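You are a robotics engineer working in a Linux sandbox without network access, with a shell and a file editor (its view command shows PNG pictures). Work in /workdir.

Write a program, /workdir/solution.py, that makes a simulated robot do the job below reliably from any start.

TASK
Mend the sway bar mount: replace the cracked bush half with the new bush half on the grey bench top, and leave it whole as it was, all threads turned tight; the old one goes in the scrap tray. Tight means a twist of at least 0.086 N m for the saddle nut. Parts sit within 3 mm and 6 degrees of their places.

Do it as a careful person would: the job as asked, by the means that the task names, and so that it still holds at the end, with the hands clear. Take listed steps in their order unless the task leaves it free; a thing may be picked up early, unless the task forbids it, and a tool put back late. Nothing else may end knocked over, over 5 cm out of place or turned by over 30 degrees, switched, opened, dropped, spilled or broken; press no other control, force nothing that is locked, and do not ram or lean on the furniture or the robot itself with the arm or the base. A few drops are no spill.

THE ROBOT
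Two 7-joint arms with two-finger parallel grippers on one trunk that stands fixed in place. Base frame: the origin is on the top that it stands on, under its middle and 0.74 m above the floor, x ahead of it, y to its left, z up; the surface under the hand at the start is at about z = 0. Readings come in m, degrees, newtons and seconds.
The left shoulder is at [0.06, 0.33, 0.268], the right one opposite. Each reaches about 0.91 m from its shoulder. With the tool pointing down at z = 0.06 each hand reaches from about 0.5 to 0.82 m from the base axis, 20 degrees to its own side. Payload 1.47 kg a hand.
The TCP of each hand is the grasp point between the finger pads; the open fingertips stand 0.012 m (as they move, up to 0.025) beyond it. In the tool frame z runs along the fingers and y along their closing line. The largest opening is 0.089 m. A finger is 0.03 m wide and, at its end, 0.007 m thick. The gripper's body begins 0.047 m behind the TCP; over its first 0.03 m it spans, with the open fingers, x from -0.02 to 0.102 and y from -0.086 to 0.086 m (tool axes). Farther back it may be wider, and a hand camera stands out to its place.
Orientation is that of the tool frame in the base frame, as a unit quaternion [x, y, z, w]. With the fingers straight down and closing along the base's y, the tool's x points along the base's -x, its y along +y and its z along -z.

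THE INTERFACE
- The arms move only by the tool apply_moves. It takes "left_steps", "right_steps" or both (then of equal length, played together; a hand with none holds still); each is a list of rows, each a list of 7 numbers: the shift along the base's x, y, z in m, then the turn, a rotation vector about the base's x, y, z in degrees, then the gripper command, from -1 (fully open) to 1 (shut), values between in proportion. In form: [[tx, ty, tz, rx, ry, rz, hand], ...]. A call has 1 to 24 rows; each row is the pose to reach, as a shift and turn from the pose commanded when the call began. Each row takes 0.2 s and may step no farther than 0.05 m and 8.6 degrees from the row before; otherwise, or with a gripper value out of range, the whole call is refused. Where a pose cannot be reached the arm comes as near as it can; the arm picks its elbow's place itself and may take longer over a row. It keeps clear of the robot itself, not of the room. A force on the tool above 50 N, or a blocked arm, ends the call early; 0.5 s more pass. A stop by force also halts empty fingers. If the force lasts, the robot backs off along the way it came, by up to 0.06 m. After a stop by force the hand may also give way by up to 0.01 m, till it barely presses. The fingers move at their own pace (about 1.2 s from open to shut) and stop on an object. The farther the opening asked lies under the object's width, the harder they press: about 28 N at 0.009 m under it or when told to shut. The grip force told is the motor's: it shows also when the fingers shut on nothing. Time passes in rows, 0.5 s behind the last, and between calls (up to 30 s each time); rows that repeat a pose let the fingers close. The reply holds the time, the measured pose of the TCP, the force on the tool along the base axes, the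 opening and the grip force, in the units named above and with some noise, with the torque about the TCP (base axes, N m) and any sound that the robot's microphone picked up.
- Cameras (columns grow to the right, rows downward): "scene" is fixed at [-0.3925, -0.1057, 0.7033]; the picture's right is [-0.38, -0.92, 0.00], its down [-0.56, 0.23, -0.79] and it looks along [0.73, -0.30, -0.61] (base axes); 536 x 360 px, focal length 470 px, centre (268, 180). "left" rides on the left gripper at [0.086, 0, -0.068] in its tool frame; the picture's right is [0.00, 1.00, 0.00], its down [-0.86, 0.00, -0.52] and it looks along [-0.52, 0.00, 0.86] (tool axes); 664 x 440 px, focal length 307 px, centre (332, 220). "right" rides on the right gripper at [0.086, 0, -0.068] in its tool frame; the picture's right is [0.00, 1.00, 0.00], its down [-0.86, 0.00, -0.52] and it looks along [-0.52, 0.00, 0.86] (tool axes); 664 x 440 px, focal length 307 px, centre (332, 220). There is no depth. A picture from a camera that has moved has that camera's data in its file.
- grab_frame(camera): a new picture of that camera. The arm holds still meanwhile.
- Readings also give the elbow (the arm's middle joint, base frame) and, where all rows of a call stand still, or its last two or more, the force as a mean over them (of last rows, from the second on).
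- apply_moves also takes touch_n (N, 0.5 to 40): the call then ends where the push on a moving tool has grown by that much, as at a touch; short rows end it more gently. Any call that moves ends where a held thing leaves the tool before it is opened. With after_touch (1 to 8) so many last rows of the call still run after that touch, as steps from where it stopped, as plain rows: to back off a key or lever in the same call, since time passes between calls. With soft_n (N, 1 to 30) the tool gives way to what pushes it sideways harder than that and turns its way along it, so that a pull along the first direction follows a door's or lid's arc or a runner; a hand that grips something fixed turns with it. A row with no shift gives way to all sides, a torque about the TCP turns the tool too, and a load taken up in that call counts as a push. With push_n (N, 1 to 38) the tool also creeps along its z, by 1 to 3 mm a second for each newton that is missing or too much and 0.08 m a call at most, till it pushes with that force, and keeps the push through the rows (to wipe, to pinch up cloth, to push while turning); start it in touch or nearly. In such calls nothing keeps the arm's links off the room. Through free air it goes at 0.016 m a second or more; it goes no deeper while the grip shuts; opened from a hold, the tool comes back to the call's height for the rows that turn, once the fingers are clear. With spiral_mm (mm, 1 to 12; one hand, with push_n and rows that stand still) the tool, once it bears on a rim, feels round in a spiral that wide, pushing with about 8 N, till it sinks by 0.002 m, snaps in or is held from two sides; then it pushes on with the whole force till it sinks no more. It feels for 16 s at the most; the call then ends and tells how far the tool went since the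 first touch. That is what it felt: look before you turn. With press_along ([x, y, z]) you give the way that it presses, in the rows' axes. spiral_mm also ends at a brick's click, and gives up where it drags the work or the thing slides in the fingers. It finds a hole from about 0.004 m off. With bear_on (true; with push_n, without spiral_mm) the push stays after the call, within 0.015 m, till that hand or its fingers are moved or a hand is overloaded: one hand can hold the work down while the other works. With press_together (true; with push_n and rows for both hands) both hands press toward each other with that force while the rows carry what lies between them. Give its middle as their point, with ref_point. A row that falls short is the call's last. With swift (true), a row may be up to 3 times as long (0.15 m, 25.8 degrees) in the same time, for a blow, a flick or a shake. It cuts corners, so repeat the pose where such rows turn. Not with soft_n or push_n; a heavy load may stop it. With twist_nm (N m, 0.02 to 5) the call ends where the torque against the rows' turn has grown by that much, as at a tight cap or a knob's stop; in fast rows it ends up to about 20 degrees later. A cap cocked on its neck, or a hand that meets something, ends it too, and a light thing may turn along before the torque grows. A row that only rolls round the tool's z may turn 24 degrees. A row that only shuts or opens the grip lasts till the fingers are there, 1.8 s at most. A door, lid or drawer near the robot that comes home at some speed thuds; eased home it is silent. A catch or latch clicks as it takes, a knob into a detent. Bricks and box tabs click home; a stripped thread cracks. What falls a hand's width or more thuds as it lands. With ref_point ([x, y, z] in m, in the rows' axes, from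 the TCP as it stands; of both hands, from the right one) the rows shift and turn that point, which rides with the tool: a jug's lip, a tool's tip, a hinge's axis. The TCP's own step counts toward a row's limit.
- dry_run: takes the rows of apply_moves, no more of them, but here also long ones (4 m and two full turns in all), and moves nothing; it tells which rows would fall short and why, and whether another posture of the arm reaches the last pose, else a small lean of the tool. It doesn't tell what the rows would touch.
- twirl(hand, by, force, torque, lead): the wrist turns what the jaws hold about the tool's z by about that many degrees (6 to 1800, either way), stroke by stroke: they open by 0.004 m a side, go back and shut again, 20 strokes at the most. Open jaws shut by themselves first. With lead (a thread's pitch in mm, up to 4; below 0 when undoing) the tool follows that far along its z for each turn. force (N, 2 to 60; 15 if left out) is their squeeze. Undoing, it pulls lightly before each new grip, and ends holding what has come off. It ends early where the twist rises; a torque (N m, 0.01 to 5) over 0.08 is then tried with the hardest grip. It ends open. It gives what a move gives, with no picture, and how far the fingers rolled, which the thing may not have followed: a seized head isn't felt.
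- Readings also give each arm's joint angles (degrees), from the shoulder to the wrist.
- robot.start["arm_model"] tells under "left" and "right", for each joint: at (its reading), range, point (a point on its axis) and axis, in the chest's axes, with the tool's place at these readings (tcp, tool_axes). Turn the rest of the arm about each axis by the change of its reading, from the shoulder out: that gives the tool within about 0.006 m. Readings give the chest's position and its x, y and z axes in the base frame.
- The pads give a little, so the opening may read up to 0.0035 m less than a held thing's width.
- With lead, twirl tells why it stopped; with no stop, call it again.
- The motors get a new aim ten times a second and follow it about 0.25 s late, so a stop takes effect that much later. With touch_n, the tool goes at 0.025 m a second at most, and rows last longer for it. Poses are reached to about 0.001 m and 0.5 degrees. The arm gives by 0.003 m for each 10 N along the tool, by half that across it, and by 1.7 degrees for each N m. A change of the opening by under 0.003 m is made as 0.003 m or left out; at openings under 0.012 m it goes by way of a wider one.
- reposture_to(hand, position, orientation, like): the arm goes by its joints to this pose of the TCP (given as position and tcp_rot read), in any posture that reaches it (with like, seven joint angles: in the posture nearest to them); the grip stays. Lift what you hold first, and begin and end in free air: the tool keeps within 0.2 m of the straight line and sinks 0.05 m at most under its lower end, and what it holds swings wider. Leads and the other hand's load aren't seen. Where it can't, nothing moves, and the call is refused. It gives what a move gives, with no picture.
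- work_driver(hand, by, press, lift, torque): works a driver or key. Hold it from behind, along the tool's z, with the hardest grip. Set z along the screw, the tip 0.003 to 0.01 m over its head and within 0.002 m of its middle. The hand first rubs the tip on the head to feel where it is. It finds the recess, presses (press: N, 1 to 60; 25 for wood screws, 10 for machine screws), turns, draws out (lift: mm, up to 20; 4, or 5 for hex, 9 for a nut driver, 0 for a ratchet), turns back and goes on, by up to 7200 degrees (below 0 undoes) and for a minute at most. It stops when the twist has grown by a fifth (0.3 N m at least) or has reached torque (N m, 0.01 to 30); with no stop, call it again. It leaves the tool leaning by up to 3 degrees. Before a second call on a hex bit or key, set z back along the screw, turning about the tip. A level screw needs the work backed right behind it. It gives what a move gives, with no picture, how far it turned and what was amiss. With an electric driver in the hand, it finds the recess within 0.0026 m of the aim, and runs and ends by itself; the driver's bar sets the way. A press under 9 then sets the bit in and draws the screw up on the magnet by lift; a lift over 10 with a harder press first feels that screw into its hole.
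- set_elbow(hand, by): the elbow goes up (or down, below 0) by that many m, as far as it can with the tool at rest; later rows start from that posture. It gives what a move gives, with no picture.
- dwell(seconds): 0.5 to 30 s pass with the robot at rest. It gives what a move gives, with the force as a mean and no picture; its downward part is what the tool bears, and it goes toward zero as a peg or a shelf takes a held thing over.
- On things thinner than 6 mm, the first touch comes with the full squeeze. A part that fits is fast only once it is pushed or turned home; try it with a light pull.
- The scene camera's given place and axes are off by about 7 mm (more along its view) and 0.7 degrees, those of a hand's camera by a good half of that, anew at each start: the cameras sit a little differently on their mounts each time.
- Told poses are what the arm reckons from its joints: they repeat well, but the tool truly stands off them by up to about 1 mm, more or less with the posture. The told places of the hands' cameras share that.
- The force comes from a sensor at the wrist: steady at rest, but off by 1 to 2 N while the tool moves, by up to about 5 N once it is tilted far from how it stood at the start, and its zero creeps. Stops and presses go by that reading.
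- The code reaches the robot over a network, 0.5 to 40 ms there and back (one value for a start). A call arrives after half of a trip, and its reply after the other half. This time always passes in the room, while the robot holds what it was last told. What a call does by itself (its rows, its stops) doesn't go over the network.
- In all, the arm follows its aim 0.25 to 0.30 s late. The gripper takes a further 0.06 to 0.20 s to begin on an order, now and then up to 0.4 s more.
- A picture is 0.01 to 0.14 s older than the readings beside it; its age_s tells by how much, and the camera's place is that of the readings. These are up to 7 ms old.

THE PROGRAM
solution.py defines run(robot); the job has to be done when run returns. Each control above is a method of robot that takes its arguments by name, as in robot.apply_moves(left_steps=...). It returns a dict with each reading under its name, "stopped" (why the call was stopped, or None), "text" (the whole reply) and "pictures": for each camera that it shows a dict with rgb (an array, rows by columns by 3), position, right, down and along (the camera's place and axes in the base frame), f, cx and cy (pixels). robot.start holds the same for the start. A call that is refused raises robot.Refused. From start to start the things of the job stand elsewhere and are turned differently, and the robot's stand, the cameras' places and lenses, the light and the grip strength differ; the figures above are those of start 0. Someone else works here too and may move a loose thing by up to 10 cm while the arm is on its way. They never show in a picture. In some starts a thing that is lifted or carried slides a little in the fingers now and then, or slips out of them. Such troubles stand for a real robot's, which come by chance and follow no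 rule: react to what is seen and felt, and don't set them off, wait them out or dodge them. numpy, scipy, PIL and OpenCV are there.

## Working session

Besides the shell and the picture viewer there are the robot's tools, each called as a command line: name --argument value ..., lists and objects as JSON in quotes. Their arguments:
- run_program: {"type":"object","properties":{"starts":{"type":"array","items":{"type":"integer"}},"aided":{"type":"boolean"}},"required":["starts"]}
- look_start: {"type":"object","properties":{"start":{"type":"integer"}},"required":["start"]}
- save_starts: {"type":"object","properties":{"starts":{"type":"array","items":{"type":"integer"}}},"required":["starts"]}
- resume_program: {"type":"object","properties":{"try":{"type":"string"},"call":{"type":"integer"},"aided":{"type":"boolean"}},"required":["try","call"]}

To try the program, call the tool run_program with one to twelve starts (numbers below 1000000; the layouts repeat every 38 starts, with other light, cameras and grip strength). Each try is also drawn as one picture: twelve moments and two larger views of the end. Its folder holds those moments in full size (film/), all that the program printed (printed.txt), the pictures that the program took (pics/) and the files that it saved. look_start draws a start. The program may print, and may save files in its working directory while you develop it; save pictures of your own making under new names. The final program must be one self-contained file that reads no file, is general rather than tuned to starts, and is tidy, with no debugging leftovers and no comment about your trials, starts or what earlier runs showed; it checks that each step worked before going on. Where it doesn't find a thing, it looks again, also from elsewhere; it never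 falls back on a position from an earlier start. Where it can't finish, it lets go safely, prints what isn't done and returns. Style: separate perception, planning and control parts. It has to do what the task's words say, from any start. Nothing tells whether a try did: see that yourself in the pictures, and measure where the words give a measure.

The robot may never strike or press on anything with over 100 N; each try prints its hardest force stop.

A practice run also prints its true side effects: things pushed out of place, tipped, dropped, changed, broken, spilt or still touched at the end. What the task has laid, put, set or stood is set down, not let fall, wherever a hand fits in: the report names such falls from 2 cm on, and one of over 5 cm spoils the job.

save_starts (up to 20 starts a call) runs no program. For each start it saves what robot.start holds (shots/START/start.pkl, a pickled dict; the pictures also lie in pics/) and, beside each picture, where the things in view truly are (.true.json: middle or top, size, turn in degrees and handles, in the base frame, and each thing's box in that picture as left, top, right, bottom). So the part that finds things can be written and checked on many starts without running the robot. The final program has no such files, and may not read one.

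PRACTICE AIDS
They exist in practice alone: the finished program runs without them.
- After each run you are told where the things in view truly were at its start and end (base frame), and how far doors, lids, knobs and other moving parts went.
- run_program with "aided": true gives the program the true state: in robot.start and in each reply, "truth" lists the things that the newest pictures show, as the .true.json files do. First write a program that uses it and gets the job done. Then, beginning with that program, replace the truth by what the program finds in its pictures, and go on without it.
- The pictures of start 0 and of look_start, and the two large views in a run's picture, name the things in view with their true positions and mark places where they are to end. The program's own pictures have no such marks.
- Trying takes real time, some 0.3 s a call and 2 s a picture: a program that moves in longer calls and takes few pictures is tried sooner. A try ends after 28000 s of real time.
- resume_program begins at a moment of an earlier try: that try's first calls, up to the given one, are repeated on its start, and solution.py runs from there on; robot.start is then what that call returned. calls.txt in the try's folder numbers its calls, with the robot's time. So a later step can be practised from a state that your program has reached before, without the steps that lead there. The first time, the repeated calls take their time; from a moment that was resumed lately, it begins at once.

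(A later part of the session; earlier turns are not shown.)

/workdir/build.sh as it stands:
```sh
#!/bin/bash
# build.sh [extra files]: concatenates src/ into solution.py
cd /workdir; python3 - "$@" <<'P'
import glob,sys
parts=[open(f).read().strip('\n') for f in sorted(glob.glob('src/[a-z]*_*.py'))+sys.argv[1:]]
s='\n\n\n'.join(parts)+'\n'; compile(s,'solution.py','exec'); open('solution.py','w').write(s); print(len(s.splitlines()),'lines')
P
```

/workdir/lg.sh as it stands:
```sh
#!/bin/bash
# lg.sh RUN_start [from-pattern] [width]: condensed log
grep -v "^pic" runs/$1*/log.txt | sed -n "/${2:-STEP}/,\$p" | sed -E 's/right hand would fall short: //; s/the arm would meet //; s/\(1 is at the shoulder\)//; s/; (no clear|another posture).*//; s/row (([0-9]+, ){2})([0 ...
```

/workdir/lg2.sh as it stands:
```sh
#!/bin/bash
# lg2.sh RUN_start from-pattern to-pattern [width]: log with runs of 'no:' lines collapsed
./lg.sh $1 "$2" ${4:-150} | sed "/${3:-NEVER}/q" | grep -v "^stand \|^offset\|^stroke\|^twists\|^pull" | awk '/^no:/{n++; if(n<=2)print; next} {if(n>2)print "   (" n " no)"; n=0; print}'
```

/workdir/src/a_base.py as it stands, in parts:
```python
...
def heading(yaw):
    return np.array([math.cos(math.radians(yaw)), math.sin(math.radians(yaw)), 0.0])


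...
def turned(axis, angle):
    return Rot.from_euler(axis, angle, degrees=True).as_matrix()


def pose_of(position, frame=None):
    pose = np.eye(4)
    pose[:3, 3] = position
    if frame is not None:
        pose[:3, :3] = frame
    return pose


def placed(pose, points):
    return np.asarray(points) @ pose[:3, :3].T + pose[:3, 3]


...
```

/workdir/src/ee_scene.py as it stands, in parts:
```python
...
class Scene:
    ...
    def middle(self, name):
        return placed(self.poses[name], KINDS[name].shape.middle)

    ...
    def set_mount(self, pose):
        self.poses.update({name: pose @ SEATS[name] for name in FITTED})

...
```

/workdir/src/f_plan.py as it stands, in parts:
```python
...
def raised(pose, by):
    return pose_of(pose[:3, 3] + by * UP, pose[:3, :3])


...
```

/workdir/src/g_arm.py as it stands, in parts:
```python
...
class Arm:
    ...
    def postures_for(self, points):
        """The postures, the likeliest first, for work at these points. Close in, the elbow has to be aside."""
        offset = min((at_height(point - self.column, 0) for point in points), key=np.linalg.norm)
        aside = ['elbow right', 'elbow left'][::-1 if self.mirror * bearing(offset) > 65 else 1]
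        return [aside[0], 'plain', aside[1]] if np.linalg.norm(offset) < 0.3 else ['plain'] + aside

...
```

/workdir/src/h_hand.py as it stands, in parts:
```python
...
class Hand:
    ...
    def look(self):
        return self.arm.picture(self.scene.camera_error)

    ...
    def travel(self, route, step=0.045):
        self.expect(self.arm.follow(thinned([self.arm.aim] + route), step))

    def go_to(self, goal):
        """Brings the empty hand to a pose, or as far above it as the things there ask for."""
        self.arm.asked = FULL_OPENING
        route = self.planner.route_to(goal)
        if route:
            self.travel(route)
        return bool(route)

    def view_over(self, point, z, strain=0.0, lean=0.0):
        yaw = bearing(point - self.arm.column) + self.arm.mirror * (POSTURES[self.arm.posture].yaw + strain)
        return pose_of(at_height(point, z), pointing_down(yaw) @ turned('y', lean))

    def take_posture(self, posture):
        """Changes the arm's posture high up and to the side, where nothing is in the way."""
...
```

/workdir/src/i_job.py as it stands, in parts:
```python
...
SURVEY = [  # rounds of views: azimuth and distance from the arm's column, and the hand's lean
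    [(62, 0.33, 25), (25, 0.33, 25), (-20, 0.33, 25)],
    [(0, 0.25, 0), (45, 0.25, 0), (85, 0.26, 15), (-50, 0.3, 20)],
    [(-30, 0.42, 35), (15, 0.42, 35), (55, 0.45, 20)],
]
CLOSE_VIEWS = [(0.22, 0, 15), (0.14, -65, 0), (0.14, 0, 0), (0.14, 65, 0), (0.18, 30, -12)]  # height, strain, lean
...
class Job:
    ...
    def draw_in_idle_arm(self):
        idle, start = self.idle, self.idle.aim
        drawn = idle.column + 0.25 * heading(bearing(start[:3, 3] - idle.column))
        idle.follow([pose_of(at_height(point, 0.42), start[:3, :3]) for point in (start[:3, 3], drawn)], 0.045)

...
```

```bash
cd /workdir && ./lg2.sh 045_start6 "STEP fit the new" "STEP fit the upper" | head -50; ./lg2.sh 045_start9 "STEP fit the bar" "STEP fit the upper" | head -30; grep -B6 -A6 "blocked" runs/045_start7/log.txt | grep -v ^pic | cut -c1-260
```

```text
STEP fit the new half 364.1 9
new half [ 0.2923 -0.5201  0.0285] y141.8 t0.0 e0.79 c1.00 n186 s0.86
grip new half 0.0408 25.8 [-0.4, 0.2, 3.7] -28.8827 [-0.0, -0.1, 1.8]
held new half [ 0.2106 -0.2538  0.1015] y-44.6 t0.5 e0.81 c0.93 n123 s0.85 0.0404 [-0.1, -0.3, 0.1, -3.4, 5.1, -1.4]
slide 0.3459
down done [-0.8, 0.7, -0.8] [-0.2, -0.1, -0.4]
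held new half [ 0.211  -0.2535  0.0591] y-44.6 t0.4 e0.78 c0.92 n123 s0.83 0.0404 [0.1, -0.0, -0.0, -1.4, 4.0, -1.6]
slide -0.6834
in line [-1.3, 0.4, 10.4] [0.4087, 0.084, 0.169]
measured new half [ 0.211  -0.2549  0.0484] y-45.0 t0.7 e0.82 c0.95 n330 s0.86 [-0.4, -0.8, -0.4] [0.7, 0.4, -0.1]
STEP fit the bar 395.8 10
bar [ 0.4662 -0.4488  0.0228] y-79.4 t0.9 e0.80 c0.95 n250 s0.85
grip bar 0.0612 27.5 [-0.3, -0.7, 2.4] -0.7192 [0.1, -0.1, 1.5]
held bar [ 0.2112 -0.2536  0.0923] y-44.7 t0.3 e0.81 c0.88 n186 s0.83 0.0612 [-0.4, -0.2, 0.0, -0.5, 2.6, 5.4]
down touch [-1.0, 0.7, 0.5] [0.0, 0.1, -3.3]
measured bar [ 0.2113 -0.2548  0.0463] y-44.7 t5.6 e0.80 c0.97 n464 s0.86 [-0.2, -0.6, -1.7] [-0.1, 5.7, 0.1]
bar [ 0.211  -0.2542  0.0464] y-44.8 t5.6 e0.81 c0.95 n170 s0.86
grip bar 0.0608 27.7 [-0.8, 0.2, 4.6] -11.4481 [0.9, 0.6, 1.3]
measured bar [ 0.212  -0.2538  0.0465] y-44.5 t5.7 e0.78 c0.94 n467 s0.84 [-0.4, 0.4, -1.6] [-0.3, 5.7, 0.3]
bar [ 0.2119 -0.2532  0.0465] y-44.4 t6.0 e0.83 c0.95 n170 s0.87
grip bar 0.0608 27.7 [-0.7, 0.1, 5.0] -11.09 [0.6, 0.6, 1.2]
measured bar [ 0.2134 -0.2529  0.0465] y-44.2 t9.0 e0.77 c0.95 n465 s0.83 [0.0, 2.0, -1.7] [-0.4, 9.0, 0.6]
bar [ 0.2131 -0.2528  0.0463] y-44.1 t9.1 e0.84 c0.96 n166 s0.88
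grip bar 0.0608 27.7 [0.4, 0.1, 7.1] -10.8299 [-0.0, 0.1, 1.2]
measured bar [ 0.2132 -0.2528  0.0461] y-44.3 t6.5 e0.78 c0.97 n456 s0.84 [-0.0, 2.1, -1.9] [-0.3, 6.6, 0.4]
MISHAP the bar does not sit right
bar [ 0.2128 -0.2521  0.0464] y-43.8 t6.2 e0.78 c0.90 n215 s0.82
grip bar 0.0612 27.1 [-0.8, -2.3, 5.2] -4.9472 [0.4, -0.9, 1.2]
held bar [ 0.2113 -0.2546  0.094 ] y-44.7 t0.3 e0.77 c0.91 n208 s0.82 0.0612 [0.0, -0.2, -0.2, 0.7, 2.1, 5.0]
down touch [-0.102, 0.5813, -0.1059] [0.1, 0.5, -3.2]
measured bar [ 0.2121 -0.2541  0.0466] y-44.7 t5.4 e0.77 c0.94 n463 s0.82 [-0.3, 0.4, -1.5] [-0.2, 5.4, 0.2]
bar [ 0.2119 -0.2535  0.0466] y-44.8 t5.6 e0.83 c0.95 n168 s0.87
grip bar 0.0608 27.6 [-0.5, -0.3, 2.9] -11.4709 [0.8, -0.1, 1.4]
measured bar [ 0.212  -0.254   0.0461] y-44.6 t5.6 e0.81 c0.95 n467 s0.85 [-1.1, 0.4, -2.0] [-0.2, 5.6, 0.1]
bar [ 0.2118 -0.2536  0.0462] y-44.7 t5.6 e0.79 c0.94 n170 s0.84
grip bar 0.0608 27.3 [-0.2, -0.3, 4.5] -11.4091 [0.8, -0.0, 1.5]
measured bar [ 0.2123 -0.2538  0.0466] y-44.8 t5.0 e0.75 c0.94 n465 s0.82 [-1.2, 0.8, -1.6] [-0.3, 5.0, -0.0]
bar [ 0.2123 -0.2535  0.0465] y-44.7 t5.4 e0.83 c0.90 n168 s0.85
grip bar 0.0608 27.9 [-0.0, -0.1, 4.8] -11.2809 [0.5, -0.3, 1.2]
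measured bar [ 0.2128 -0.2539  0.0461] y-44.6 t8.9 e0.79 c0.93 n464 s0.83 [-1.6, 0.9, -2.0] [-0.3, 9.0, 0.2]
MISHAP the bar does not sit right
bar [ 0.2122 -0.2531  0.0465] y-44.2 t8.7 e0.82 c0.92 n201 s0.85
grip bar 0.0608 27.6 [0.4, 0.1, 4.8] -5.0176 [0.6, -0.1, 0.7]
held bar [ 0.2118 -0.2547  0.0933] y-44.3 t0.4 e0.76 c0.91 n206 s0.81 0.0608 [-0.2, -0.2, 0.2, -3.6, 0.8, -3.6]
down touch [-0.7, 0.4, 0.1] [-0.5, 0.8, -2.8]
measured bar [ 0.2122 -0.2541  0.0464] y-44.7 t5.0 e0.77 c0.95 n468 s0.83 [-1.2, 0.4, -1.8] [-0.1, 5.0, 0.1]
bar [ 0.2119 -0.2537  0.0465] y-44.7 t5.2 e0.83 c0.91 n172 s0.86
grip bar 0.0608 27.0 [-0.7, -0.2, 3.7] -11.3387 [0.8, -0.1, 1.6]
measured bar [ 0.2126 -0.2536  0.0467] y-44.8 t4.8 e0.76 c0.96 n465 s0.83 [-1.8, 0.9, -1.6] [-0.2, 4.8, -0.0]
bar [ 0.2123 -0.2532  0.0466] y-44.8 t5.1 e0.82 c0.91 n171 s0.85
STEP fit the bar 388.9 10
bar [ 0.4813 -0.4333  0.0225] y-79.7 t1.6 e0.77 c0.97 n252 s0.83
grip bar 0.0609 28.0 [0.14, -0.53, 0.1] -3.6488 [-0.4, 0.5, 0.8]
held bar [ 0.2102 -0.2527  0.092 ] y-46.2 t0.4 e0.80 c0.89 n200 s0.83 0.0609 [-0.6, -0.1, 0.2, 0.0, 4.9, 10.1]
down touch [0.0, -0.3, 0.7] [-0.1, 0.4, -3.8]
measured bar [ 0.211  -0.2543  0.0469] y-45.4 t4.9 e0.84 c0.96 n469 s0.88 [-0.5, -0.5, -1.2] [-0.2, 4.8, 0.1]
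bar [ 0.2111 -0.2541  0.0469] y-45.4 t5.4 e0.85 c0.95 n171 s0.88
grip bar 0.0609 28.0 [0.0, -0.2, 2.3] -11.9989 [-0.1, 0.6, 1.5]
measured bar [ 0.2116 -0.2537  0.0466] y-45.6 t5.5 e0.85 c0.96 n473 s0.89 [-1.1, -0.1, -1.5] [-0.2, 5.5, -0.1]
bar [ 0.2115 -0.2535  0.0466] y-45.6 t5.8 e0.85 c0.95 n170 s0.88
grip bar 0.0609 27.3 [-0.8, 0.2, 3.2] -12.3766 [-0.5, 1.0, 1.7]
measured bar [ 0.2117 -0.2536  0.0467] y-45.5 t4.7 e0.84 c0.96 n470 s0.88 [-1.6, 0.1, -1.4] [-0.2, 4.6, 0.1]
bar [ 0.2112 -0.2531  0.0469] y-45.4 t5.1 e0.85 c0.95 n169 s0.89
grip bar 0.0609 27.9 [-0.6, -0.2, 2.7] -12.3446 [-0.2, 0.3, 1.4]
measured bar [ 0.2123 -0.2531  0.0466] y-45.5 t4.9 e0.85 c0.96 n467 s0.89 [-1.5, 1.1, -1.5] [-0.3, 4.9, 0.1]
MISHAP the bar does not sit right
bar [ 0.2122 -0.2521  0.0471] y-45.1 t4.7 e0.81 c0.95 n214 s0.86
grip bar 0.0609 27.9 [0.8, -1.0, 2.4] -6.2724 [0.4, 0.2, 1.7]
held bar [ 0.2122 -0.2537  0.0949] y-45.7 t0.3 e0.80 c0.91 n208 s0.83 0.0609 [-0.1, -0.1, -0.1, -1.0, 2.8, 5.3]
down touch [-0.8, 1.2, -0.1] [-0.6, 0.6, -3.9]
measured bar [ 0.2116 -0.2537  0.0467] y-45.4 t4.7 e0.85 c0.96 n467 s0.89 [-1.6, -0.0, -1.4] [-0.1, 4.6, 0.1]
bar [ 0.2114 -0.2537  0.0468] y-45.4 t5.0 e0.86 c0.95 n171 s0.89
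grip bar 0.0609 27.9 [-0.6, -0.1, 2.9] -12.1533 [0.2, -0.6, 1.5]
measured bar [ 0.2119 -0.2536  0.0466] y-45.4 t4.6 e0.85 c0.97 n470 s0.89 [-1.8, 0.4, -1.4] [-0.2, 4.5, 0.1]
bar [ 0.2116 -0.2534  0.0467] y-45.3 t4.8 e0.86 c0.95 n168 s0.89
grip bar 0.0609 27.8 [-1.0, 0.0, 3.4] -12.1914 [0.3, 0.5, 1.3]
measured bar [ 0.212  -0.2536  0.0471] y-45.4 t3.2 e0.84 c0.97 n468 s0.88 [-1.3, 0.5, -1.0] [-0.3, 3.2, 0.1]
STEP fit the upper half 528.9 11
stand [ 2.118e-01 -2.566e-01  1.000e-04] y-46.5 t0.1 e0.69 c0.89 n389 s0.76 [2.2, -0.5, 0.2, 1.0, 0.0, -3.5]
bar [ 0.2123 -0.257   0.0484] y-46.5 t3.4 e0.78 c1.00 n229 s0.85
grip bar 0.0612 27.5 [-2.2, -0.2, 2.0] -17.9092 [-0.7, -0.0, 1.3]
held bar [ 0.3018 -0.2114  0.0329] y39.7 t0.3 e0.78 c1.00 n194 s0.85 0.0612 [-0.0, -0.7, -0.1, -3.2, -1.3, 4.2]
down touch [-0.1, 0.1, -1.2] [-0.8, -0.9, -2.3]
!! blocked stopped in row 2 (right hand): the arm was blocked (arm near the robot's body); the commanded pose is now the measured one []
MISHAP a move ended as blocked
bar [ 0.3025 -0.2106  0.0227] y40.2 t0.1 e0.72 c1.00 n223 s0.81
grip bar 0.0608 27.8 [-0.4, -1.2, 1.6] 75.0485 [-1.3, -0.7, -0.1]
held bar [ 0.3014 -0.2102  0.032 ] y39.5 t0.4 e0.77 c1.00 n195 s0.85 0.0608 [-0.9, -0.7, 0.3, -4.1, -2.1, 15.5]
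down touch [-0.3, -0.8, -0.7] [-0.4, -0.9, -3.0]
```

```bash
cd /workdir && for d in runs/045* runs/042*; do echo "$d $(grep '^mount \[' $d/log.txt | head -1 | cut -c1-90)"; grep "^mount at" $d/log.txt | cut -c1-150; grep "^view" $d/log.txt | tail -5 | sed -E 's/.*\] y/y/; s/ c[01].*//' | tr '\n' '|'; echo; done; grep "^stand\|^STEP" runs/045_start9/log.txt | sed -E 's/^stand \[[^]]*\]//' | cut -c1-110 | head -50
```

```text
runs/045_start11 mount [ 0.2048 -0.2568  0.    ] y131.8 t0.0 e0.39 c0.75 n3474 s0.51
mount at [0.2134, -0.2544, 0.0] -45.3068 [3.2, -3.4, 9.1, 5.2, -1.5, 2.8]
y-45.2 t0.5 e0.81|y-45.4 t0.5 e0.76|y-45.3 t0.1 e0.79|y-45.3 t0.3 e0.73|y-45.4 t0.1 e0.78|
runs/045_start2 mount [ 2.088e-01 -2.641e-01  2.000e-04] y134.3 t0.1 e0.48 c0.78 n3315 s0.58
mount at [0.2126, -0.2546, 0.0] -45.4012 [-0.6, -2.4, 9.1, 8.8, -3.8, 3.9]
y-45.2 t0.7 e0.83|y-45.5 t0.2 e0.80|y-45.4 t0.0 e0.84|y-45.5 t0.1 e0.80|y-45.3 t0.1 e0.83|
runs/045_start6 mount [ 2.142e-01 -2.574e-01  2.000e-04] y134.1 t0.0 e0.54 c0.80 n3289 s0.63
mount at [0.2121, -0.2548, 0.0] -44.7928 [0.0, 0.1, 2.1, 2.9, -1.1, 9.3]
y-44.7 t0.5 e0.78|y-44.8 t0.1 e0.74|y-44.8 t0.3 e0.79|y-44.9 t0.3 e0.69|y-44.8 t0.2 e0.77|
runs/045_start7 mount [ 2.158e-01 -2.469e-01 -1.000e-04] y135.2 t0.1 e0.57 c0.83 n3289 s0.66
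mount at [0.2085, -0.256, 0.0001] -46.3407 [1.6, 0.5, 0.2, -5.0, -3.0, 21.2]
y-46.3 t0.5 e0.80|y-46.4 t0.4 e0.78|y-46.5 t0.5 e0.79|y-46.3 t0.8 e0.76|y-46.2 t0.7 e0.76|
runs/045_start8 mount [ 0.2036 -0.2681  0.    ] y132.9 t0.0 e0.36 c0.71 n3482 s0.48

runs/045_start9 mount [ 0.217  -0.2505 -0.0004] y134.7 t0.1 e0.62 c0.86 n3264 s0.70
mount at [0.2122, -0.254, 0.0] -45.479 [-0.1, 6.5, 1.4, -1.3, 6.8, 11.1]
y-45.5 t0.4 e0.81|y-45.5 t0.3 e0.79|y-45.5 t0.2 e0.82|y-45.5 t0.1 e0.79|y-45.5 t0.1 e0.79|
runs/042_start1 mount [ 0.2119 -0.2509  0.0008] y135.6 t0.1 e0.71 c0.89 n3295 s0.77
mount at [0.213, -0.2535, -0.0] -45.2539 [2.0, 0.4, 7.7, -2.9, 5.0, 10.8]
y-45.2 t0.4 e0.81|y-45.3 t0.3 e0.79|y-45.2 t0.1 e0.84|y-45.3 t0.1 e0.78|y-45.2 t0.2 e0.80|
runs/042_start12 mount [0.1665 0.0609 0.0002] y89.6 t0.1 e0.67 c0.66 n2090 s0.67
mount at [0.1697, 0.07, 0.0] -89.9703 [0.5, -3.7, -5.8, 9.4, -3.6, 5.5]
y-89.9 t0.4 e0.81|y-90.0 t0.2 e0.79|y-89.9 t0.2 e0.82|y-90.0 t0.4 e0.81|y-90.0 t0.4 e0.84|
runs/042_start20 mount [ 0.1668 -0.0275  0.    ] y90.1 t0.0 e0.83 c0.93 n1100 s0.87
mount at [0.1697, -0.0303, 0.0] -89.7969 [0.9, 0.7, 1.7, 0.4, 7.6, -0.7]
y-89.8 t0.6 e0.83|y-90.0 t0.3 e0.75|y-89.8 t0.2 e0.79|y-89.7 t0.5 e0.77|y-89.7 t0.2 e0.81|
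runs/042_start27 mount [ 0.1699  0.1694 -0.0002] y92.8 t0.0 e0.56 c0.78 n2126 s0.63
mount at [0.1706, 0.17, 0.0] -90.0122 [4.3, 1.1, -11.3, -1.1, 3.2, 1.7]
y-89.9 t0.3 e0.83|y-90.1 t0.2 e0.78|y-89.9 t0.2 e0.81|y-90.0 t0.4 e0.80|y-90.1 t0.2 e0.83|
STEP find the things 0.0 0
STEP make room 18.2 1
STEP measure the mount 18.2 2
STEP take the first nut off 53.6 3
 y-45.5 t0.1 e0.83 c0.98 n506 s0.88 [-0.3, -0.4, -0.0, -1.3, 1.5, -0.4]
STEP take the second nut off 153.8 4
 y-45.4 t0.1 e0.80 c0.97 n731 s0.86 [0.3, 1.3, 0.2, 1.5, -1.0, 1.0]
STEP take the clamp off 255.3 5
 y-45.5 t0.0 e0.73 c0.98 n536 s0.81 [-0.3, -0.9, -0.3, -1.3, 0.5, -0.0]
STEP take the upper half off 280.8 6
 y-45.5 t0.0 e0.75 c0.97 n520 s0.82 [-0.1705, 0.0508, 0.1388, 0.0587, -0.1782, -0.3509]
STEP take the bar off 305.8 7
 y-45.4 t0.0 e0.73 c0.85 n225 s0.77 [0.1, 0.3, 0.1, -0.2, -0.0, 1.6]
STEP lay the cracked half in the tray 329.6 8
 y-45.5 t0.0 e0.74 c0.89 n254 s0.79 [-0.2, -0.0, 0.1, -0.1, -0.7, -1.8]
STEP fit the new half 356.8 9
 y-45.5 t0.0 e0.67 c0.98 n382 s0.77 [0.2, 0.2, -0.3, 0.7, 0.5, 0.5]
 y-45.5 t0.0 e0.72 c0.96 n308 s0.80 [-0.6, -0.5, -0.1, -0.6, 0.1, -0.2]
 y-45.5 t0.0 e0.73 c0.93 n631 s0.80 [0.2625, 0.2279, 0.1559, -0.1932, 0.1707, -0.0065]
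STEP fit the bar 388.9 10
 y-45.4 t0.0 e0.78 c0.91 n284 s0.82 [-0.1, 0.1, 0.1, 0.5, -0.4, 1.2]
 y-45.5 t0.1 e0.65 c0.92 n761 s0.74 [0.3, -0.5, -0.2, 0.6, 1.2, -1.3]
 y-45.5 t0.0 e0.62 c0.94 n316 s0.73 [0.2, -0.0, 0.2, -0.1, -1.1, -0.2]
 y-45.5 t0.0 e0.65 c0.92 n776 s0.74 [0.5, -0.2, -0.1, -1.1, 0.4, -0.3]
 y-45.5 t0.0 e0.68 c0.93 n313 s0.76 [0.6, -0.7, 0.0, -0.0, -0.2, 0.7]
 y-45.5 t0.0 e0.63 c0.90 n784 s0.72 [-0.3, 0.3, -0.1, 0.8, 0.0, -1.0]
 y-45.4 t0.0 e0.62 c0.93 n315 s0.73 [-0.1, 0.0, 0.2, -0.6, -0.2, 1.4]
 y-45.5 t0.0 e0.63 c0.91 n776 s0.72 [-0.0, -0.1, -0.1, 0.6, 0.4, -1.6]
 y-45.5 t0.0 e0.56 c0.83 n224 s0.65 [0.3, 0.1, 0.1, -0.2, -0.1, 1.1]
 y-45.5 t0.0 e0.51 c0.91 n279 s0.65 [-0.0866, -0.0136, 0.0552, 0.1853, -0.3386, 0.0324]
 y-45.5 t0.0 e0.62 c0.91 n773 s0.71 [-0.1, 0.1, -0.2, 0.2, 0.7, -0.6]
 y-45.4 t0.0 e0.65 c0.90 n312 s0.73 [0.2, -0.6, 0.1, -0.9, -0.7, 0.9]
 y-45.5 t0.1 e0.59 c0.89 n778 s0.69 [-0.1, 0.3, -0.2, 1.7, 1.0, -1.3]
 y-45.4 t0.0 e0.61 c0.91 n313 s0.71 [0.0, -0.2, 0.2, -1.8, -1.2, 1.4]
 y-45.5 t0.0 e0.64 c0.90 n788 s0.73 [-0.3, 0.4, -0.1, 0.6, 0.2, -1.3]
STEP fit the upper half 528.9 11
 y-45.7 t0.1 e0.70 c0.93 n544 s0.78 [-0.1, 0.3, -0.0, 0.8, 0.8, -3.2]
 y-45.6 t0.0 e0.71 c0.97 n914 s0.80 [0.2, -0.1, -0.1, -0.6, -0.8, 2.6]
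STEP fit the clamp 555.8 12
 y-45.7 t0.0 e0.72 c0.97 n601 s0.80 [-0.0, 0.1, -0.0, -0.7, 0.3, -2.2]
 y-45.6 t0.1 e0.72 c0.97 n917 s0.80 [-0.2, -0.1, -0.2, -0.4, -0.5, 1.4]
STEP tighten the first nut 584.4 13
 y-45.6 t0.1 e0.74 c0.99 n523 s0.83 [-0.8, -0.6, 0.3, -0.6, 1.3, 0.8]
 y-45.6 t0.0 e0.73 c0.97 n657 s0.81 [1.1, -0.5, 0.2, 1.7, -1.3, -0.2]
STEP tighten the second nut 702.5 14
 y-45.5 t0.1 e0.70 c0.99 n526 s0.80 [0.2, 1.5, -0.2, -0.9, 1.1, 0.8]
 y-45.4 t0.1 e0.71 c0.94 n821 s0.79 [0.1, 0.5, 0.0, 1.5, -0.4, 2.4]
STEP check the mount 811.8 15
 y-45.6 t0.1 e0.71 c0.96 n1432 s0.79 [-0.4, -1.5, -0.3, -2.6, 0.4, -3.1]
 y-45.3 t0.0 e0.69 c0.96 n541 s0.78 [0.4, 0.1, 0.3, 1.2, -0.7, 3.8]
```

```bash
cd /workdir
grep "^view\|^mount at\|^stand\|^grip" runs/045_start7/log.txt | cut -c1-130 | head -32
cat > /tmp/exp.py <<'P'
def _exp(self):
    self.draw_in_idle_arm()
    hand=self.hand
    hand.travel([raised(self.arm.aim, max(0.38 - self.arm.aim[2, 3], 0))])
    for azimuth, radius, lean in SURVEY[0]:
        if hand.go_to(hand.view_over(self.arm.column + radius * heading(azimuth), 0.38, 0, lean)): hand.look()
    self.scene.set_mount(pose_of((.212,-.255,0),turned('z',-45)))
    mount=self.scene.middle('stand')
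    hand.take_posture(self.arm.postures_for([mount])[0])
    for z, strain, lean in CLOSE_VIEWS:
        print(hand.go_to(hand.view_over(mount, z, strain, lean)),end=' '); hand.look()
    for x,y,z,strain in ((.066,0,.14,0),(-.066,0,.14,0),(.066,0,.13,50),(-.066,0,.13,-50),(0,.05,.16,0),(0,0,.14,0)):
        print(hand.go_to(hand.view_over(placed(self.scene.poses['stand'],(x,y,0)), z, strain)),end=' '); hand.look()
Job.steps=lambda self:[('x',partial(_exp,self))]
P
./build.sh devnote.py /tmp/exp.py
```

```text
view [ 2.132e-01 -2.571e-01  2.000e-04] y-45.1 t0.7 e0.81 c0.80 n987 s0.80
view [ 2.103e-01 -2.556e-01 -2.000e-04] y-45.3 t0.3 e0.78 c0.94 n981 s0.83
view [ 0.2085 -0.2538 -0.0004] y-45.5 t0.7 e0.79 c0.90 n901 s0.83
view [ 2.075e-01 -2.565e-01  1.000e-04] y-45.8 t1.2 e0.77 c0.98 n1052 s0.84
view [ 0.2072 -0.2552 -0.    ] y-45.6 t0.8 e0.76 c0.94 n1024 s0.82
view [ 0.2106 -0.2569  0.0004] y-46.3 t0.5 e0.80 c0.80 n987 s0.80
view [ 0.2083 -0.2561  0.0004] y-46.4 t0.4 e0.78 c0.94 n981 s0.83
view [ 0.2083 -0.2556 -0.    ] y-46.5 t0.5 e0.79 c0.90 n901 s0.83
view [ 2.084e-01 -2.564e-01  1.000e-04] y-46.3 t0.8 e0.76 c0.98 n1050 s0.84
view [ 2.075e-01 -2.558e-01  1.000e-04] y-46.2 t0.7 e0.76 c0.94 n1024 s0.82
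mount at [0.2085, -0.256, 0.0001] -46.3407 [1.6, 0.5, 0.2, -5.0, -3.0, 21.2]
stand [ 2.088e-01 -2.578e-01 -1.000e-04] y-46.8 t0.1 e0.77 c0.97 n510 s0.84 [0.3, -1.8, -0.2, 5.0, -5.0, -7.4]
grip first nut 0.0171 27.5 [-0.32, -0.25, 0.06] -63.6493 [-0.1486, -0.4251, 0.3215]
stand [ 2.089e-01 -2.550e-01  1.000e-04] y-46.2 t0.0 e0.56 c0.95 n723 s0.69 [0.1, 2.8, 0.3, -1.0, -0.4, 10.3]
grip second nut 0.0171 27.7 [0.1, 0.16, -0.08] -22.3539 [-0.3332, 0.3033, -0.0002]
stand [ 2.098e-01 -2.561e-01 -2.000e-04] y-46.2 t0.1 e0.69 c0.97 n581 s0.79 [0.9, -1.2, -0.3, -1.2, 1.1, -0.2]
grip clamp 0.0695 27.4 [0.6, -2.3, 2.3] 77.2437 [-0.3, -0.7, 0.6]
stand [ 2.097e-01 -2.561e-01 -1.000e-04] y-46.3 t0.1 e0.73 c0.97 n541 s0.81 [-0.1, -0.0, 0.1, 0.5, 0.6, -1.8]
grip upper half 0.0589 27.0 [0.6, -0.9, 0.4] 77.0893 [-0.2, -0.7, 0.3]
stand [ 2.118e-01 -2.566e-01  1.000e-04] y-46.5 t0.1 e0.69 c0.89 n389 s0.76 [2.2, -0.5, 0.2, 1.0, 0.0, -3.5]
grip bar 0.0612 27.5 [-2.2, -0.2, 2.0] -17.9092 [-0.7, -0.0, 1.3]
grip bar 0.0608 27.8 [-0.4, -1.2, 1.6] 75.0485 [-1.3, -0.7, -0.1]
stand [ 2.111e-01 -2.574e-01  2.000e-04] y-46.4 t0.0 e0.65 c0.84 n264 s0.72 [-0.7, -0.8, 0.0, -1.1, -0.4, 1.3]
grip cracked half 0.0448 28.0 [-0.9, -0.5, 0.1] -13.7289 [-0.4804, 0.1688, -0.1927]
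grip cracked half 0.0312 25.0 [0.2, 0.1, 1.5] -3.9404 [0.2, 0.3, 1.3]
grip new half 0.0414 23.4 [0.2, 0.2, 1.9] -81.1839 [0.4, -0.2, 1.6]
stand [ 2.108e-01 -2.566e-01  1.000e-04] y-46.3 t0.0 e0.60 c0.98 n380 s0.73 [-0.3, 0.8, -0.1, 0.4, -1.2, 1.7]
stand [ 2.093e-01 -2.563e-01 -2.000e-04] y-46.3 t0.1 e0.59 c0.98 n311 s0.72 [-1.5, 0.3, -0.2, -0.9, 1.4, 0.7]
stand [ 2.093e-01 -2.565e-01 -1.000e-04] y-46.3 t0.1 e0.61 c0.98 n324 s0.73 [-0.0139, -0.184, 0.1068, -0.1492, -0.007, -0.2652]
stand [ 2.094e-01 -2.564e-01 -1.000e-04] y-46.3 t0.1 e0.74 c0.89 n646 s0.79 [0.1, 0.1, -0.0, 0.8, 1.2, -0.2]
grip bar 0.0612 28.1 [-0.9, -1.5, 3.4] 75.1466 [0.1, -0.2, 0.7]
stand [ 2.087e-01 -2.550e-01  1.000e-04] y-46.1 t0.0 e0.52 c0.89 n315 s0.65 [-0.7, 1.4, 0.2, -0.1, -1.5, 3.9]
2196 lines
```

run_program --starts '[7,8,9,11,2,14,16,18]'

```text
start 7: the program ran to its end; ended at 49 s after 48 calls; force stops 0; side effects: none; picture: runs/046_start7/film.png
truly, at the start (base frame, m): bush half middle [0.331, -0.486, 0.014], turned -79.0 degrees; bar stub middle [0.212, -0.255, 0.048], turned -45.0 degrees; bush half middle [0.212, -0.255, 0.063], turned -45.0 degrees; saddle clamp middle [0.212, -0.255, 0.066], turned -45.0 degrees; saddle nut middle [0.165, -0.208, 0.061], turned -45.0 degrees; saddle nut middle [0.259, -0.301, 0.061], turned -45.0 degrees; cracked bush half middle [0.212, -0.255, 0.034], turned -45.0 degrees; tray top [0.466, -0.355, 0.004], turned -70.0 degrees; leaflet middle [0.322, -0.002, 0.133], turned -48.0 degrees; scrap tray middle [0.466, -0.355, 0.015], turned -70.0 degrees
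truly, at the end (base frame, m): bush half middle [0.331, -0.486, 0.014], turned -79.0 degrees; bar stub middle [0.212, -0.255, 0.048], turned -45.0 degrees; bush half middle [0.212, -0.255, 0.063], turned -45.0 degrees; saddle clamp middle [0.212, -0.255, 0.066], turned -45.0 degrees; saddle nut middle [0.165, -0.208, 0.061], turned -45.0 degrees; saddle nut middle [0.259, -0.301, 0.061], turned -45.0 degrees; cracked bush half middle [0.212, -0.255, 0.034], turned -45.0 degrees; tray top [0.466, -0.355, 0.004], turned -70.0 degrees; leaflet middle [0.322, -0.002, 0.133], turned -48.0 degrees; scrap tray middle [0.466, -0.355, 0.015], turned -70.0 degrees
True True True True True True True True True True True The mount is mended.

start 8: the program ran to its end; ended at 48 s after 48 calls; force stops 0; side effects: none; picture: runs/046_start8/film.png
truly, at the start (base frame, m): bush half middle [0.195, -0.456, 0.014], turned -97.0 degrees; bar stub middle [0.212, -0.255, 0.048], turned -45.0 degrees; bush half middle [0.212, -0.255, 0.063], turned -45.0 degrees; saddle clamp middle [0.212, -0.255, 0.066], turned -45.0 degrees; saddle nut middle [0.165, -0.208, 0.061], turned -45.0 degrees; saddle nut middle [0.259, -0.301, 0.061], turned -45.0 degrees; tray top [0.407, -0.351, 0.004], turned 136.0 degrees; leaflet middle [0.51, -0.108, 0.133], turned -45.0 degrees; scrap tray middle [0.407, -0.351, 0.015], turned 136.0 degrees
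truly, at the end (base frame, m): bush half middle [0.195, -0.456, 0.014], turned -97.0 degrees; bar stub middle [0.212, -0.255, 0.048], turned -45.0 degrees; bush half middle [0.212, -0.255, 0.063], turned -45.0 degrees; saddle clamp middle [0.212, -0.255, 0.066], turned -45.0 degrees; saddle nut middle [0.165, -0.208, 0.061], turned -45.0 degrees; saddle nut middle [0.259, -0.301, 0.061], turned -45.0 degrees; cracked bush half middle [0.212, -0.255, 0.034], turned -45.0 degrees; tray top [0.407, -0.351, 0.004], turned 136.0 degrees; scrap tray middle [0.407, -0.351, 0.015], turned 136.0 degrees; leaflet middle [0.51, -0.108, 0.133], turned -45.0 degrees
True True True True True True True True True True True The mount is mended.

start 9: the program ran to its end; ended at 51 s after 48 calls; force stops 0; side effects: none; picture: runs/046_start9/film.png
truly, at the start (base frame, m): bush half middle [0.32, -0.27, 0.014], turned -44.0 degrees; bar stub middle [0.212, -0.255, 0.048], turned -45.0 degrees; bush half middle [0.212, -0.255, 0.063], turned -45.0 degrees; saddle clamp middle [0.212, -0.255, 0.066], turned -45.0 degrees; saddle nut middle [0.165, -0.208, 0.061], turned -45.0 degrees; saddle nut middle [0.259, -0.301, 0.061], turned -45.0 degrees; cracked bush half middle [0.212, -0.255, 0.034], turned -45.0 degrees; tray top [0.307, -0.51, 0.004], turned 30.0 degrees; leaflet middle [0.412, -0.035, 0.133], turned -49.0 degrees; scrap tray middle [0.307, -0.51, 0.015], turned 30.0 degrees
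truly, at the end (base frame, m): bush half middle [0.32, -0.27, 0.014], turned -44.0 degrees; bar stub middle [0.212, -0.255, 0.048], turned -45.0 degrees; bush half middle [0.212, -0.255, 0.063], turned -45.0 degrees; saddle clamp middle [0.212, -0.255, 0.066], turned -45.0 degrees; saddle nut middle [0.165, -0.208, 0.061], turned -45.0 degrees; saddle nut middle [0.259, -0.301, 0.061], turned -45.0 degrees; cracked bush half middle [0.212, -0.255, 0.034], turned -45.0 degrees; tray top [0.307, -0.51, 0.004], turned 30.0 degrees; leaflet middle [0.412, -0.035, 0.133], turned -49.0 degrees; scrap tray middle [0.307, -0.51, 0.015], turned 30.0 degrees
True True True True True True True True True True True The mount is mended.

start 11: the program ran to its end; ended at 48 s after 48 calls; force stops 0; side effects: none; picture: runs/046_start11/film.png
truly, at the start (base frame, m): bush half middle [0.263, -0.445, 0.014], turned 1.0 degrees; bar stub middle [0.212, -0.255, 0.048], turned -45.0 degrees; bush half middle [0.212, -0.255, 0.063], turned -45.0 degrees; saddle clamp middle [0.212, -0.255, 0.066], turned -45.0 degrees; saddle nut middle [0.259, -0.301, 0.061], turned -45.0 degrees; cracked bush half middle [0.212, -0.255, 0.034], turned -45.0 degrees; tray top [0.406, -0.392, 0.004], turned -52.0 degrees; scrap tray middle [0.406, -0.392, 0.015], turned -52.0 degrees; leaflet middle [0.357, 0.012, 0.133], turned -39.0 degrees
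truly, at the end (base frame, m): bush half middle [0.263, -0.445, 0.014], turned 1.0 degrees; bar stub middle [0.212, -0.255, 0.048], turned -45.0 degrees; bush half middle [0.212, -0.255, 0.063], turned -45.0 degrees; saddle clamp middle [0.212, -0.255, 0.066], turned -45.0 degrees; saddle nut middle [0.165, -0.208, 0.061], turned -45.0 degrees; saddle nut middle [0.259, -0.301, 0.061], turned -45.0 degrees; cracked bush half middle [0.212, -0.255, 0.034], turned -45.0 degrees; tray top [0.406, -0.392, 0.004], turned -52.0 degrees; scrap tray middle [0.406, -0.392, 0.015], turned -52.0 degrees; leaflet middle [0.357, 0.012, 0.133], turned -39.0 degrees
True True True True True True True True True True True The mount is mended.

start 2: the program ran to its end; ended at 50 s after 48 calls; force stops 0; side effects: none; picture: runs/046_start2/film.png
truly, at the start (base frame, m): bush half middle [0.241, -0.507, 0.014], turned -102.0 degrees; bar stub middle [0.212, -0.255, 0.048], turned -45.0 degrees; bush half middle [0.212, -0.255, 0.063], turned -45.0 degrees; saddle clamp middle [0.212, -0.255, 0.066], turned -45.0 degrees; saddle nut middle [0.165, -0.208, 0.061], turned -45.0 degrees; saddle nut middle [0.259, -0.301, 0.061], turned -45.0 degrees; cracked bush half middle [0.212, -0.255, 0.034], turned -45.0 degrees; tray top [0.4, -0.399, 0.004], turned 12.0 degrees; leaflet middle [0.311, -0.036, 0.133], turned -43.0 degrees; scrap tray middle [0.4, -0.399, 0.015], turned 12.0 degrees
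truly, at the end (base frame, m): bush half middle [0.241, -0.507, 0.014], turned -102.0 degrees; bar stub middle [0.212, -0.255, 0.048], turned -45.0 degrees; bush half middle [0.212, -0.255, 0.063], turned -45.0 degrees; saddle clamp middle [0.212, -0.255, 0.066], turned -45.0 degrees; saddle nut middle [0.165, -0.208, 0.061], turned -45.0 degrees; saddle nut middle [0.259, -0.301, 0.061], turned -45.0 degrees; cracked bush half middle [0.212, -0.255, 0.034], turned -45.0 degrees; tray top [0.4, -0.399, 0.004], turned 12.0 degrees; leaflet middle [0.311, -0.036, 0.133], turned -43.0 degrees; scrap tray middle [0.4, -0.399, 0.015], turned 12.0 degrees
True True True True True True True True True True True The mount is mended.

start 14: the program ran to its end; ended at 50 s after 48 calls; force stops 0; side effects: none; picture: runs/046_start14/film.png
truly, at the start (base frame, m): bush half middle [0.331, -0.352, 0.014], turned -88.0 degrees; bar stub middle [0.212, -0.255, 0.048], turned -45.0 degrees; bush half middle [0.212, -0.255, 0.063], turned -45.0 degrees; saddle clamp middle [0.212, -0.255, 0.066], turned -45.0 degrees; saddle nut middle [0.165, -0.208, 0.061], turned -45.0 degrees; saddle nut middle [0.259, -0.301, 0.061], turned -45.0 degrees; cracked bush half middle [0.212, -0.255, 0.034], turned -45.0 degrees; tray top [0.474, -0.511, 0.004], turned -29.0 degrees; leaflet middle [0.392, -0.046, 0.133], turned -41.0 degrees; scrap tray middle [0.474, -0.511, 0.015], turned -29.0 degrees
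truly, at the end (base frame, m): bush half middle [0.331, -0.352, 0.014], turned -88.0 degrees; bar stub middle [0.212, -0.255, 0.048], turned -45.0 degrees; bush half middle [0.212, -0.255, 0.063], turned -45.0 degrees; saddle clamp middle [0.212, -0.255, 0.066], turned -45.0 degrees; saddle nut middle [0.165, -0.208, 0.061], turned -45.0 degrees; saddle nut middle [0.259, -0.301, 0.061], turned -45.0 degrees; cracked bush half middle [0.212, -0.255, 0.034], turned -45.0 degrees; tray top [0.474, -0.511, 0.004], turned -29.0 degrees; leaflet middle [0.392, -0.046, 0.133], turned -41.0 degrees; scrap tray middle [0.474, -0.511, 0.015], turned -29.0 degrees
True True True True True True True True True True True The mount is mended.

start 16: the program ran to its end; ended at 49 s after 48 calls; force stops 0; side effects: none; picture: runs/046_start16/film.png
truly, at the start (base frame, m): bush half middle [0.248, -0.517, 0.014], turned -33.0 degrees; bar stub middle [0.212, -0.255, 0.048], turned -45.0 degrees; bush half middle [0.212, -0.255, 0.063], turned -45.0 degrees; saddle clamp middle [0.212, -0.255, 0.066], turned -45.0 degrees; saddle nut middle [0.165, -0.208, 0.061], turned -45.0 degrees; saddle nut middle [0.259, -0.301, 0.061], turned -45.0 degrees; cracked bush half middle [0.212, -0.255, 0.034], turned -45.0 degrees; tray top [0.418, -0.402, 0.004], turned -51.0 degrees; leaflet middle [0.47, -0.121, 0.133], turned -55.0 degrees; scrap tray middle [0.418, -0.402, 0.015], turned -51.0 degrees
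truly, at the end (base frame, m): bush half middle [0.248, -0.517, 0.014], turned -33.0 degrees; bar stub middle [0.212, -0.255, 0.048], turned -45.0 degrees; bush half middle [0.212, -0.255, 0.063], turned -45.0 degrees; saddle clamp middle [0.212, -0.255, 0.066], turned -45.0 degrees; saddle nut middle [0.165, -0.208, 0.061], turned -45.0 degrees; saddle nut middle [0.259, -0.301, 0.061], turned -45.0 degrees; cracked bush half middle [0.212, -0.255, 0.034], turned -45.0 degrees; tray top [0.418, -0.402, 0.004], turned -51.0 degrees; scrap tray middle [0.418, -0.402, 0.015], turned -51.0 degrees; leaflet middle [0.47, -0.121, 0.133], turned -55.0 degrees
True True True True True True True True True True True The mount is mended.

start 18: the program ran to its end; ended at 49 s after 48 calls; force stops 0; side effects: none; picture: runs/046_start18/film.png
truly, at the start (base frame, m): bush half middle [0.215, -0.419, 0.014], turned 147.0 degrees; bar stub middle [0.212, -0.255, 0.048], turned -45.0 degrees; bush half middle [0.212, -0.255, 0.063], turned -45.0 degrees; saddle clamp middle [0.212, -0.255, 0.066], turned -45.0 degrees; saddle nut middle [0.165, -0.208, 0.061], turned -45.0 degrees; saddle nut middle [0.259, -0.301, 0.061], turned -45.0 degrees; cracked bush half middle [0.212, -0.255, 0.034], turned -45.0 degrees; tray top [0.412, -0.37, 0.004], turned -36.0 degrees; leaflet middle [0.401, -0.039, 0.133], turned -34.0 degrees; scrap tray middle [0.412, -0.37, 0.015], turned -36.0 degrees
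truly, at the end (base frame, m): bush half middle [0.215, -0.419, 0.014], turned 147.0 degrees; bar stub middle [0.212, -0.255, 0.048], turned -45.0 degrees; bush half middle [0.212, -0.255, 0.063], turned -45.0 degrees; saddle clamp middle [0.212, -0.255, 0.066], turned -45.0 degrees; saddle nut middle [0.165, -0.208, 0.061], turned -45.0 degrees; saddle nut middle [0.259, -0.301, 0.061], turned -45.0 degrees; cracked bush half middle [0.212, -0.255, 0.034], turned -45.0 degrees; tray top [0.412, -0.37, 0.004], turned -36.0 degrees; scrap tray middle [0.412, -0.37, 0.015], turned -36.0 degrees; leaflet middle [0.401, -0.039, 0.133], turned -34.0 degrees
True True True True True True True True True True True The mount is mended.
```

```bash
cd /workdir && ls && wc -l src/*.py && cat build.sh && cat devnote.py && ls runs | tail -20
```

```text
T.py
build.sh
crop.py
dev.py
devdrop.py
devmodels.py
devnote.py
devvis.py
dims.py
dims_fit.py
dropset.py
droptest.py
ed.py
err3.npy
exp1.py
exp_lib.py
exp_survey.py
expbar.py
fitdims.py
geo.py
heldset.py
kin.py
kt.py
lay.py
lg.sh
lg2.sh
lib0.py
mont.py
parksim.py
pics
probe_head.py
resume.py
runs
shots
solution.py
src
start0
stateset.py
summ.py
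t1.py
t2.py
t3.py
t4.py
t5.py
t6.py
t7.py
t8.py
truthio.py
    79 src/a_base.py
   190 src/b_solids.py
   171 src/c_parts.py
   143 src/d_vision.py
   256 src/e_fit.py
   155 src/ee_scene.py
   140 src/f_plan.py
   237 src/ff_moves.py
   132 src/g_arm.py
   283 src/h_hand.py
   333 src/i_job.py
  2119 total
#!/bin/bash
# build.sh [extra files]: concatenates src/ into solution.py
cd /workdir; python3 - "$@" <<'P'
import glob,sys
parts=[open(f).read().strip('\n') for f in sorted(glob.glob('src/[a-z]*_*.py'))+sys.argv[1:]]
s='\n\n\n'.join(parts)+'\n'; compile(s,'solution.py','exec'); open('solution.py','w').write(s); print(len(s.splitlines()),'lines')
P
import time as _time
_LOG=open('log.txt','w'); _T0=_time.time()
def note(*items):
    out=[]
    if items[0]=='STEP':
        import pickle; job,index=items[-2:]; items=items[:-2]+(index,)
        pickle.dump(dict(poses=job.scene.poses,err=job.scene.camera_error,posture=job.arm.posture,mounts=job.arm.camera_mounts,aim=job.arm.aim,asked=job.arm.asked,clock=job.arm.reply['clock']),open(f'state{index}.pkl','wb'))
    for i in items:
        if isinstance(i,Sighting): i='%s y%.1f t%.1f e%.2f c%.2f n%d s%.2f'%(i.pose[:3,3].round(4),bearing(i.pose[:,0]),math.degrees(math.acos(np.clip(i.pose[2,2],-1,1))),i.edges,i.colour,i.count,i.score)
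        elif isinstance(i,np.ndarray): i=i.round(4 if np.abs(i).max()<.6 else 1).tolist()
        elif isinstance(i,float): i=round(i,4)
        out.append(str(i))
    print(' '.join(out),file=_LOG,flush=True)
    if items[0] in ('MISHAP',): print(' '.join(out))
_play=Arm.play
def _logged(self,*a,**k):
    o=_play(self,*a,**k)
    if o not in ('done','touch','twist'): note('!!',o,self.reply['stopped'],[v for key,v in self.reply.items() if 'reach' in key])
    for key in self.reply:
        if 'sound' in key or 'heard' in key: note('sound',self.reply[key])
    return o
Arm.play=_logged
_can=Arm.can_follow
def _canlog(self,poses):
    poses=list(poses); box=[]; robot=self.robot
    class Spy:
        Refused=robot.Refused
        def dry_run(s,**k):
            try: r=robot.dry_run(**k)
            except robot.Refused as e: box.append('REFUSED '+str(e)); raise
            box.append(r['text']); return r
    self.robot=Spy()
    try: ok=_can(self,poses)
    finally: self.robot=robot
    if not ok: note('no:',poses[-1][:3,3],round(self.strain(poses[-1])),box[0][:260].replace('\n',' '))
    return ok
Arm.can_follow=_canlog
_pic=Arm.picture
def _piclog(self,*a,**k):
    p=_pic(self,*a,**k); note('pic t=%.1f real=%.0f'%(self.reply['clock'],_time.time()-_T0)); return p
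Arm.picture=_piclog
042_start12
042_start20
042_start27
043_start27
044_start20
045_start11
045_start2
045_start6
045_start7
045_start8
045_start9
046_start11
046_start14
046_start16
046_start18
046_start2
046_start7
046_start8
046_start9
x20
```

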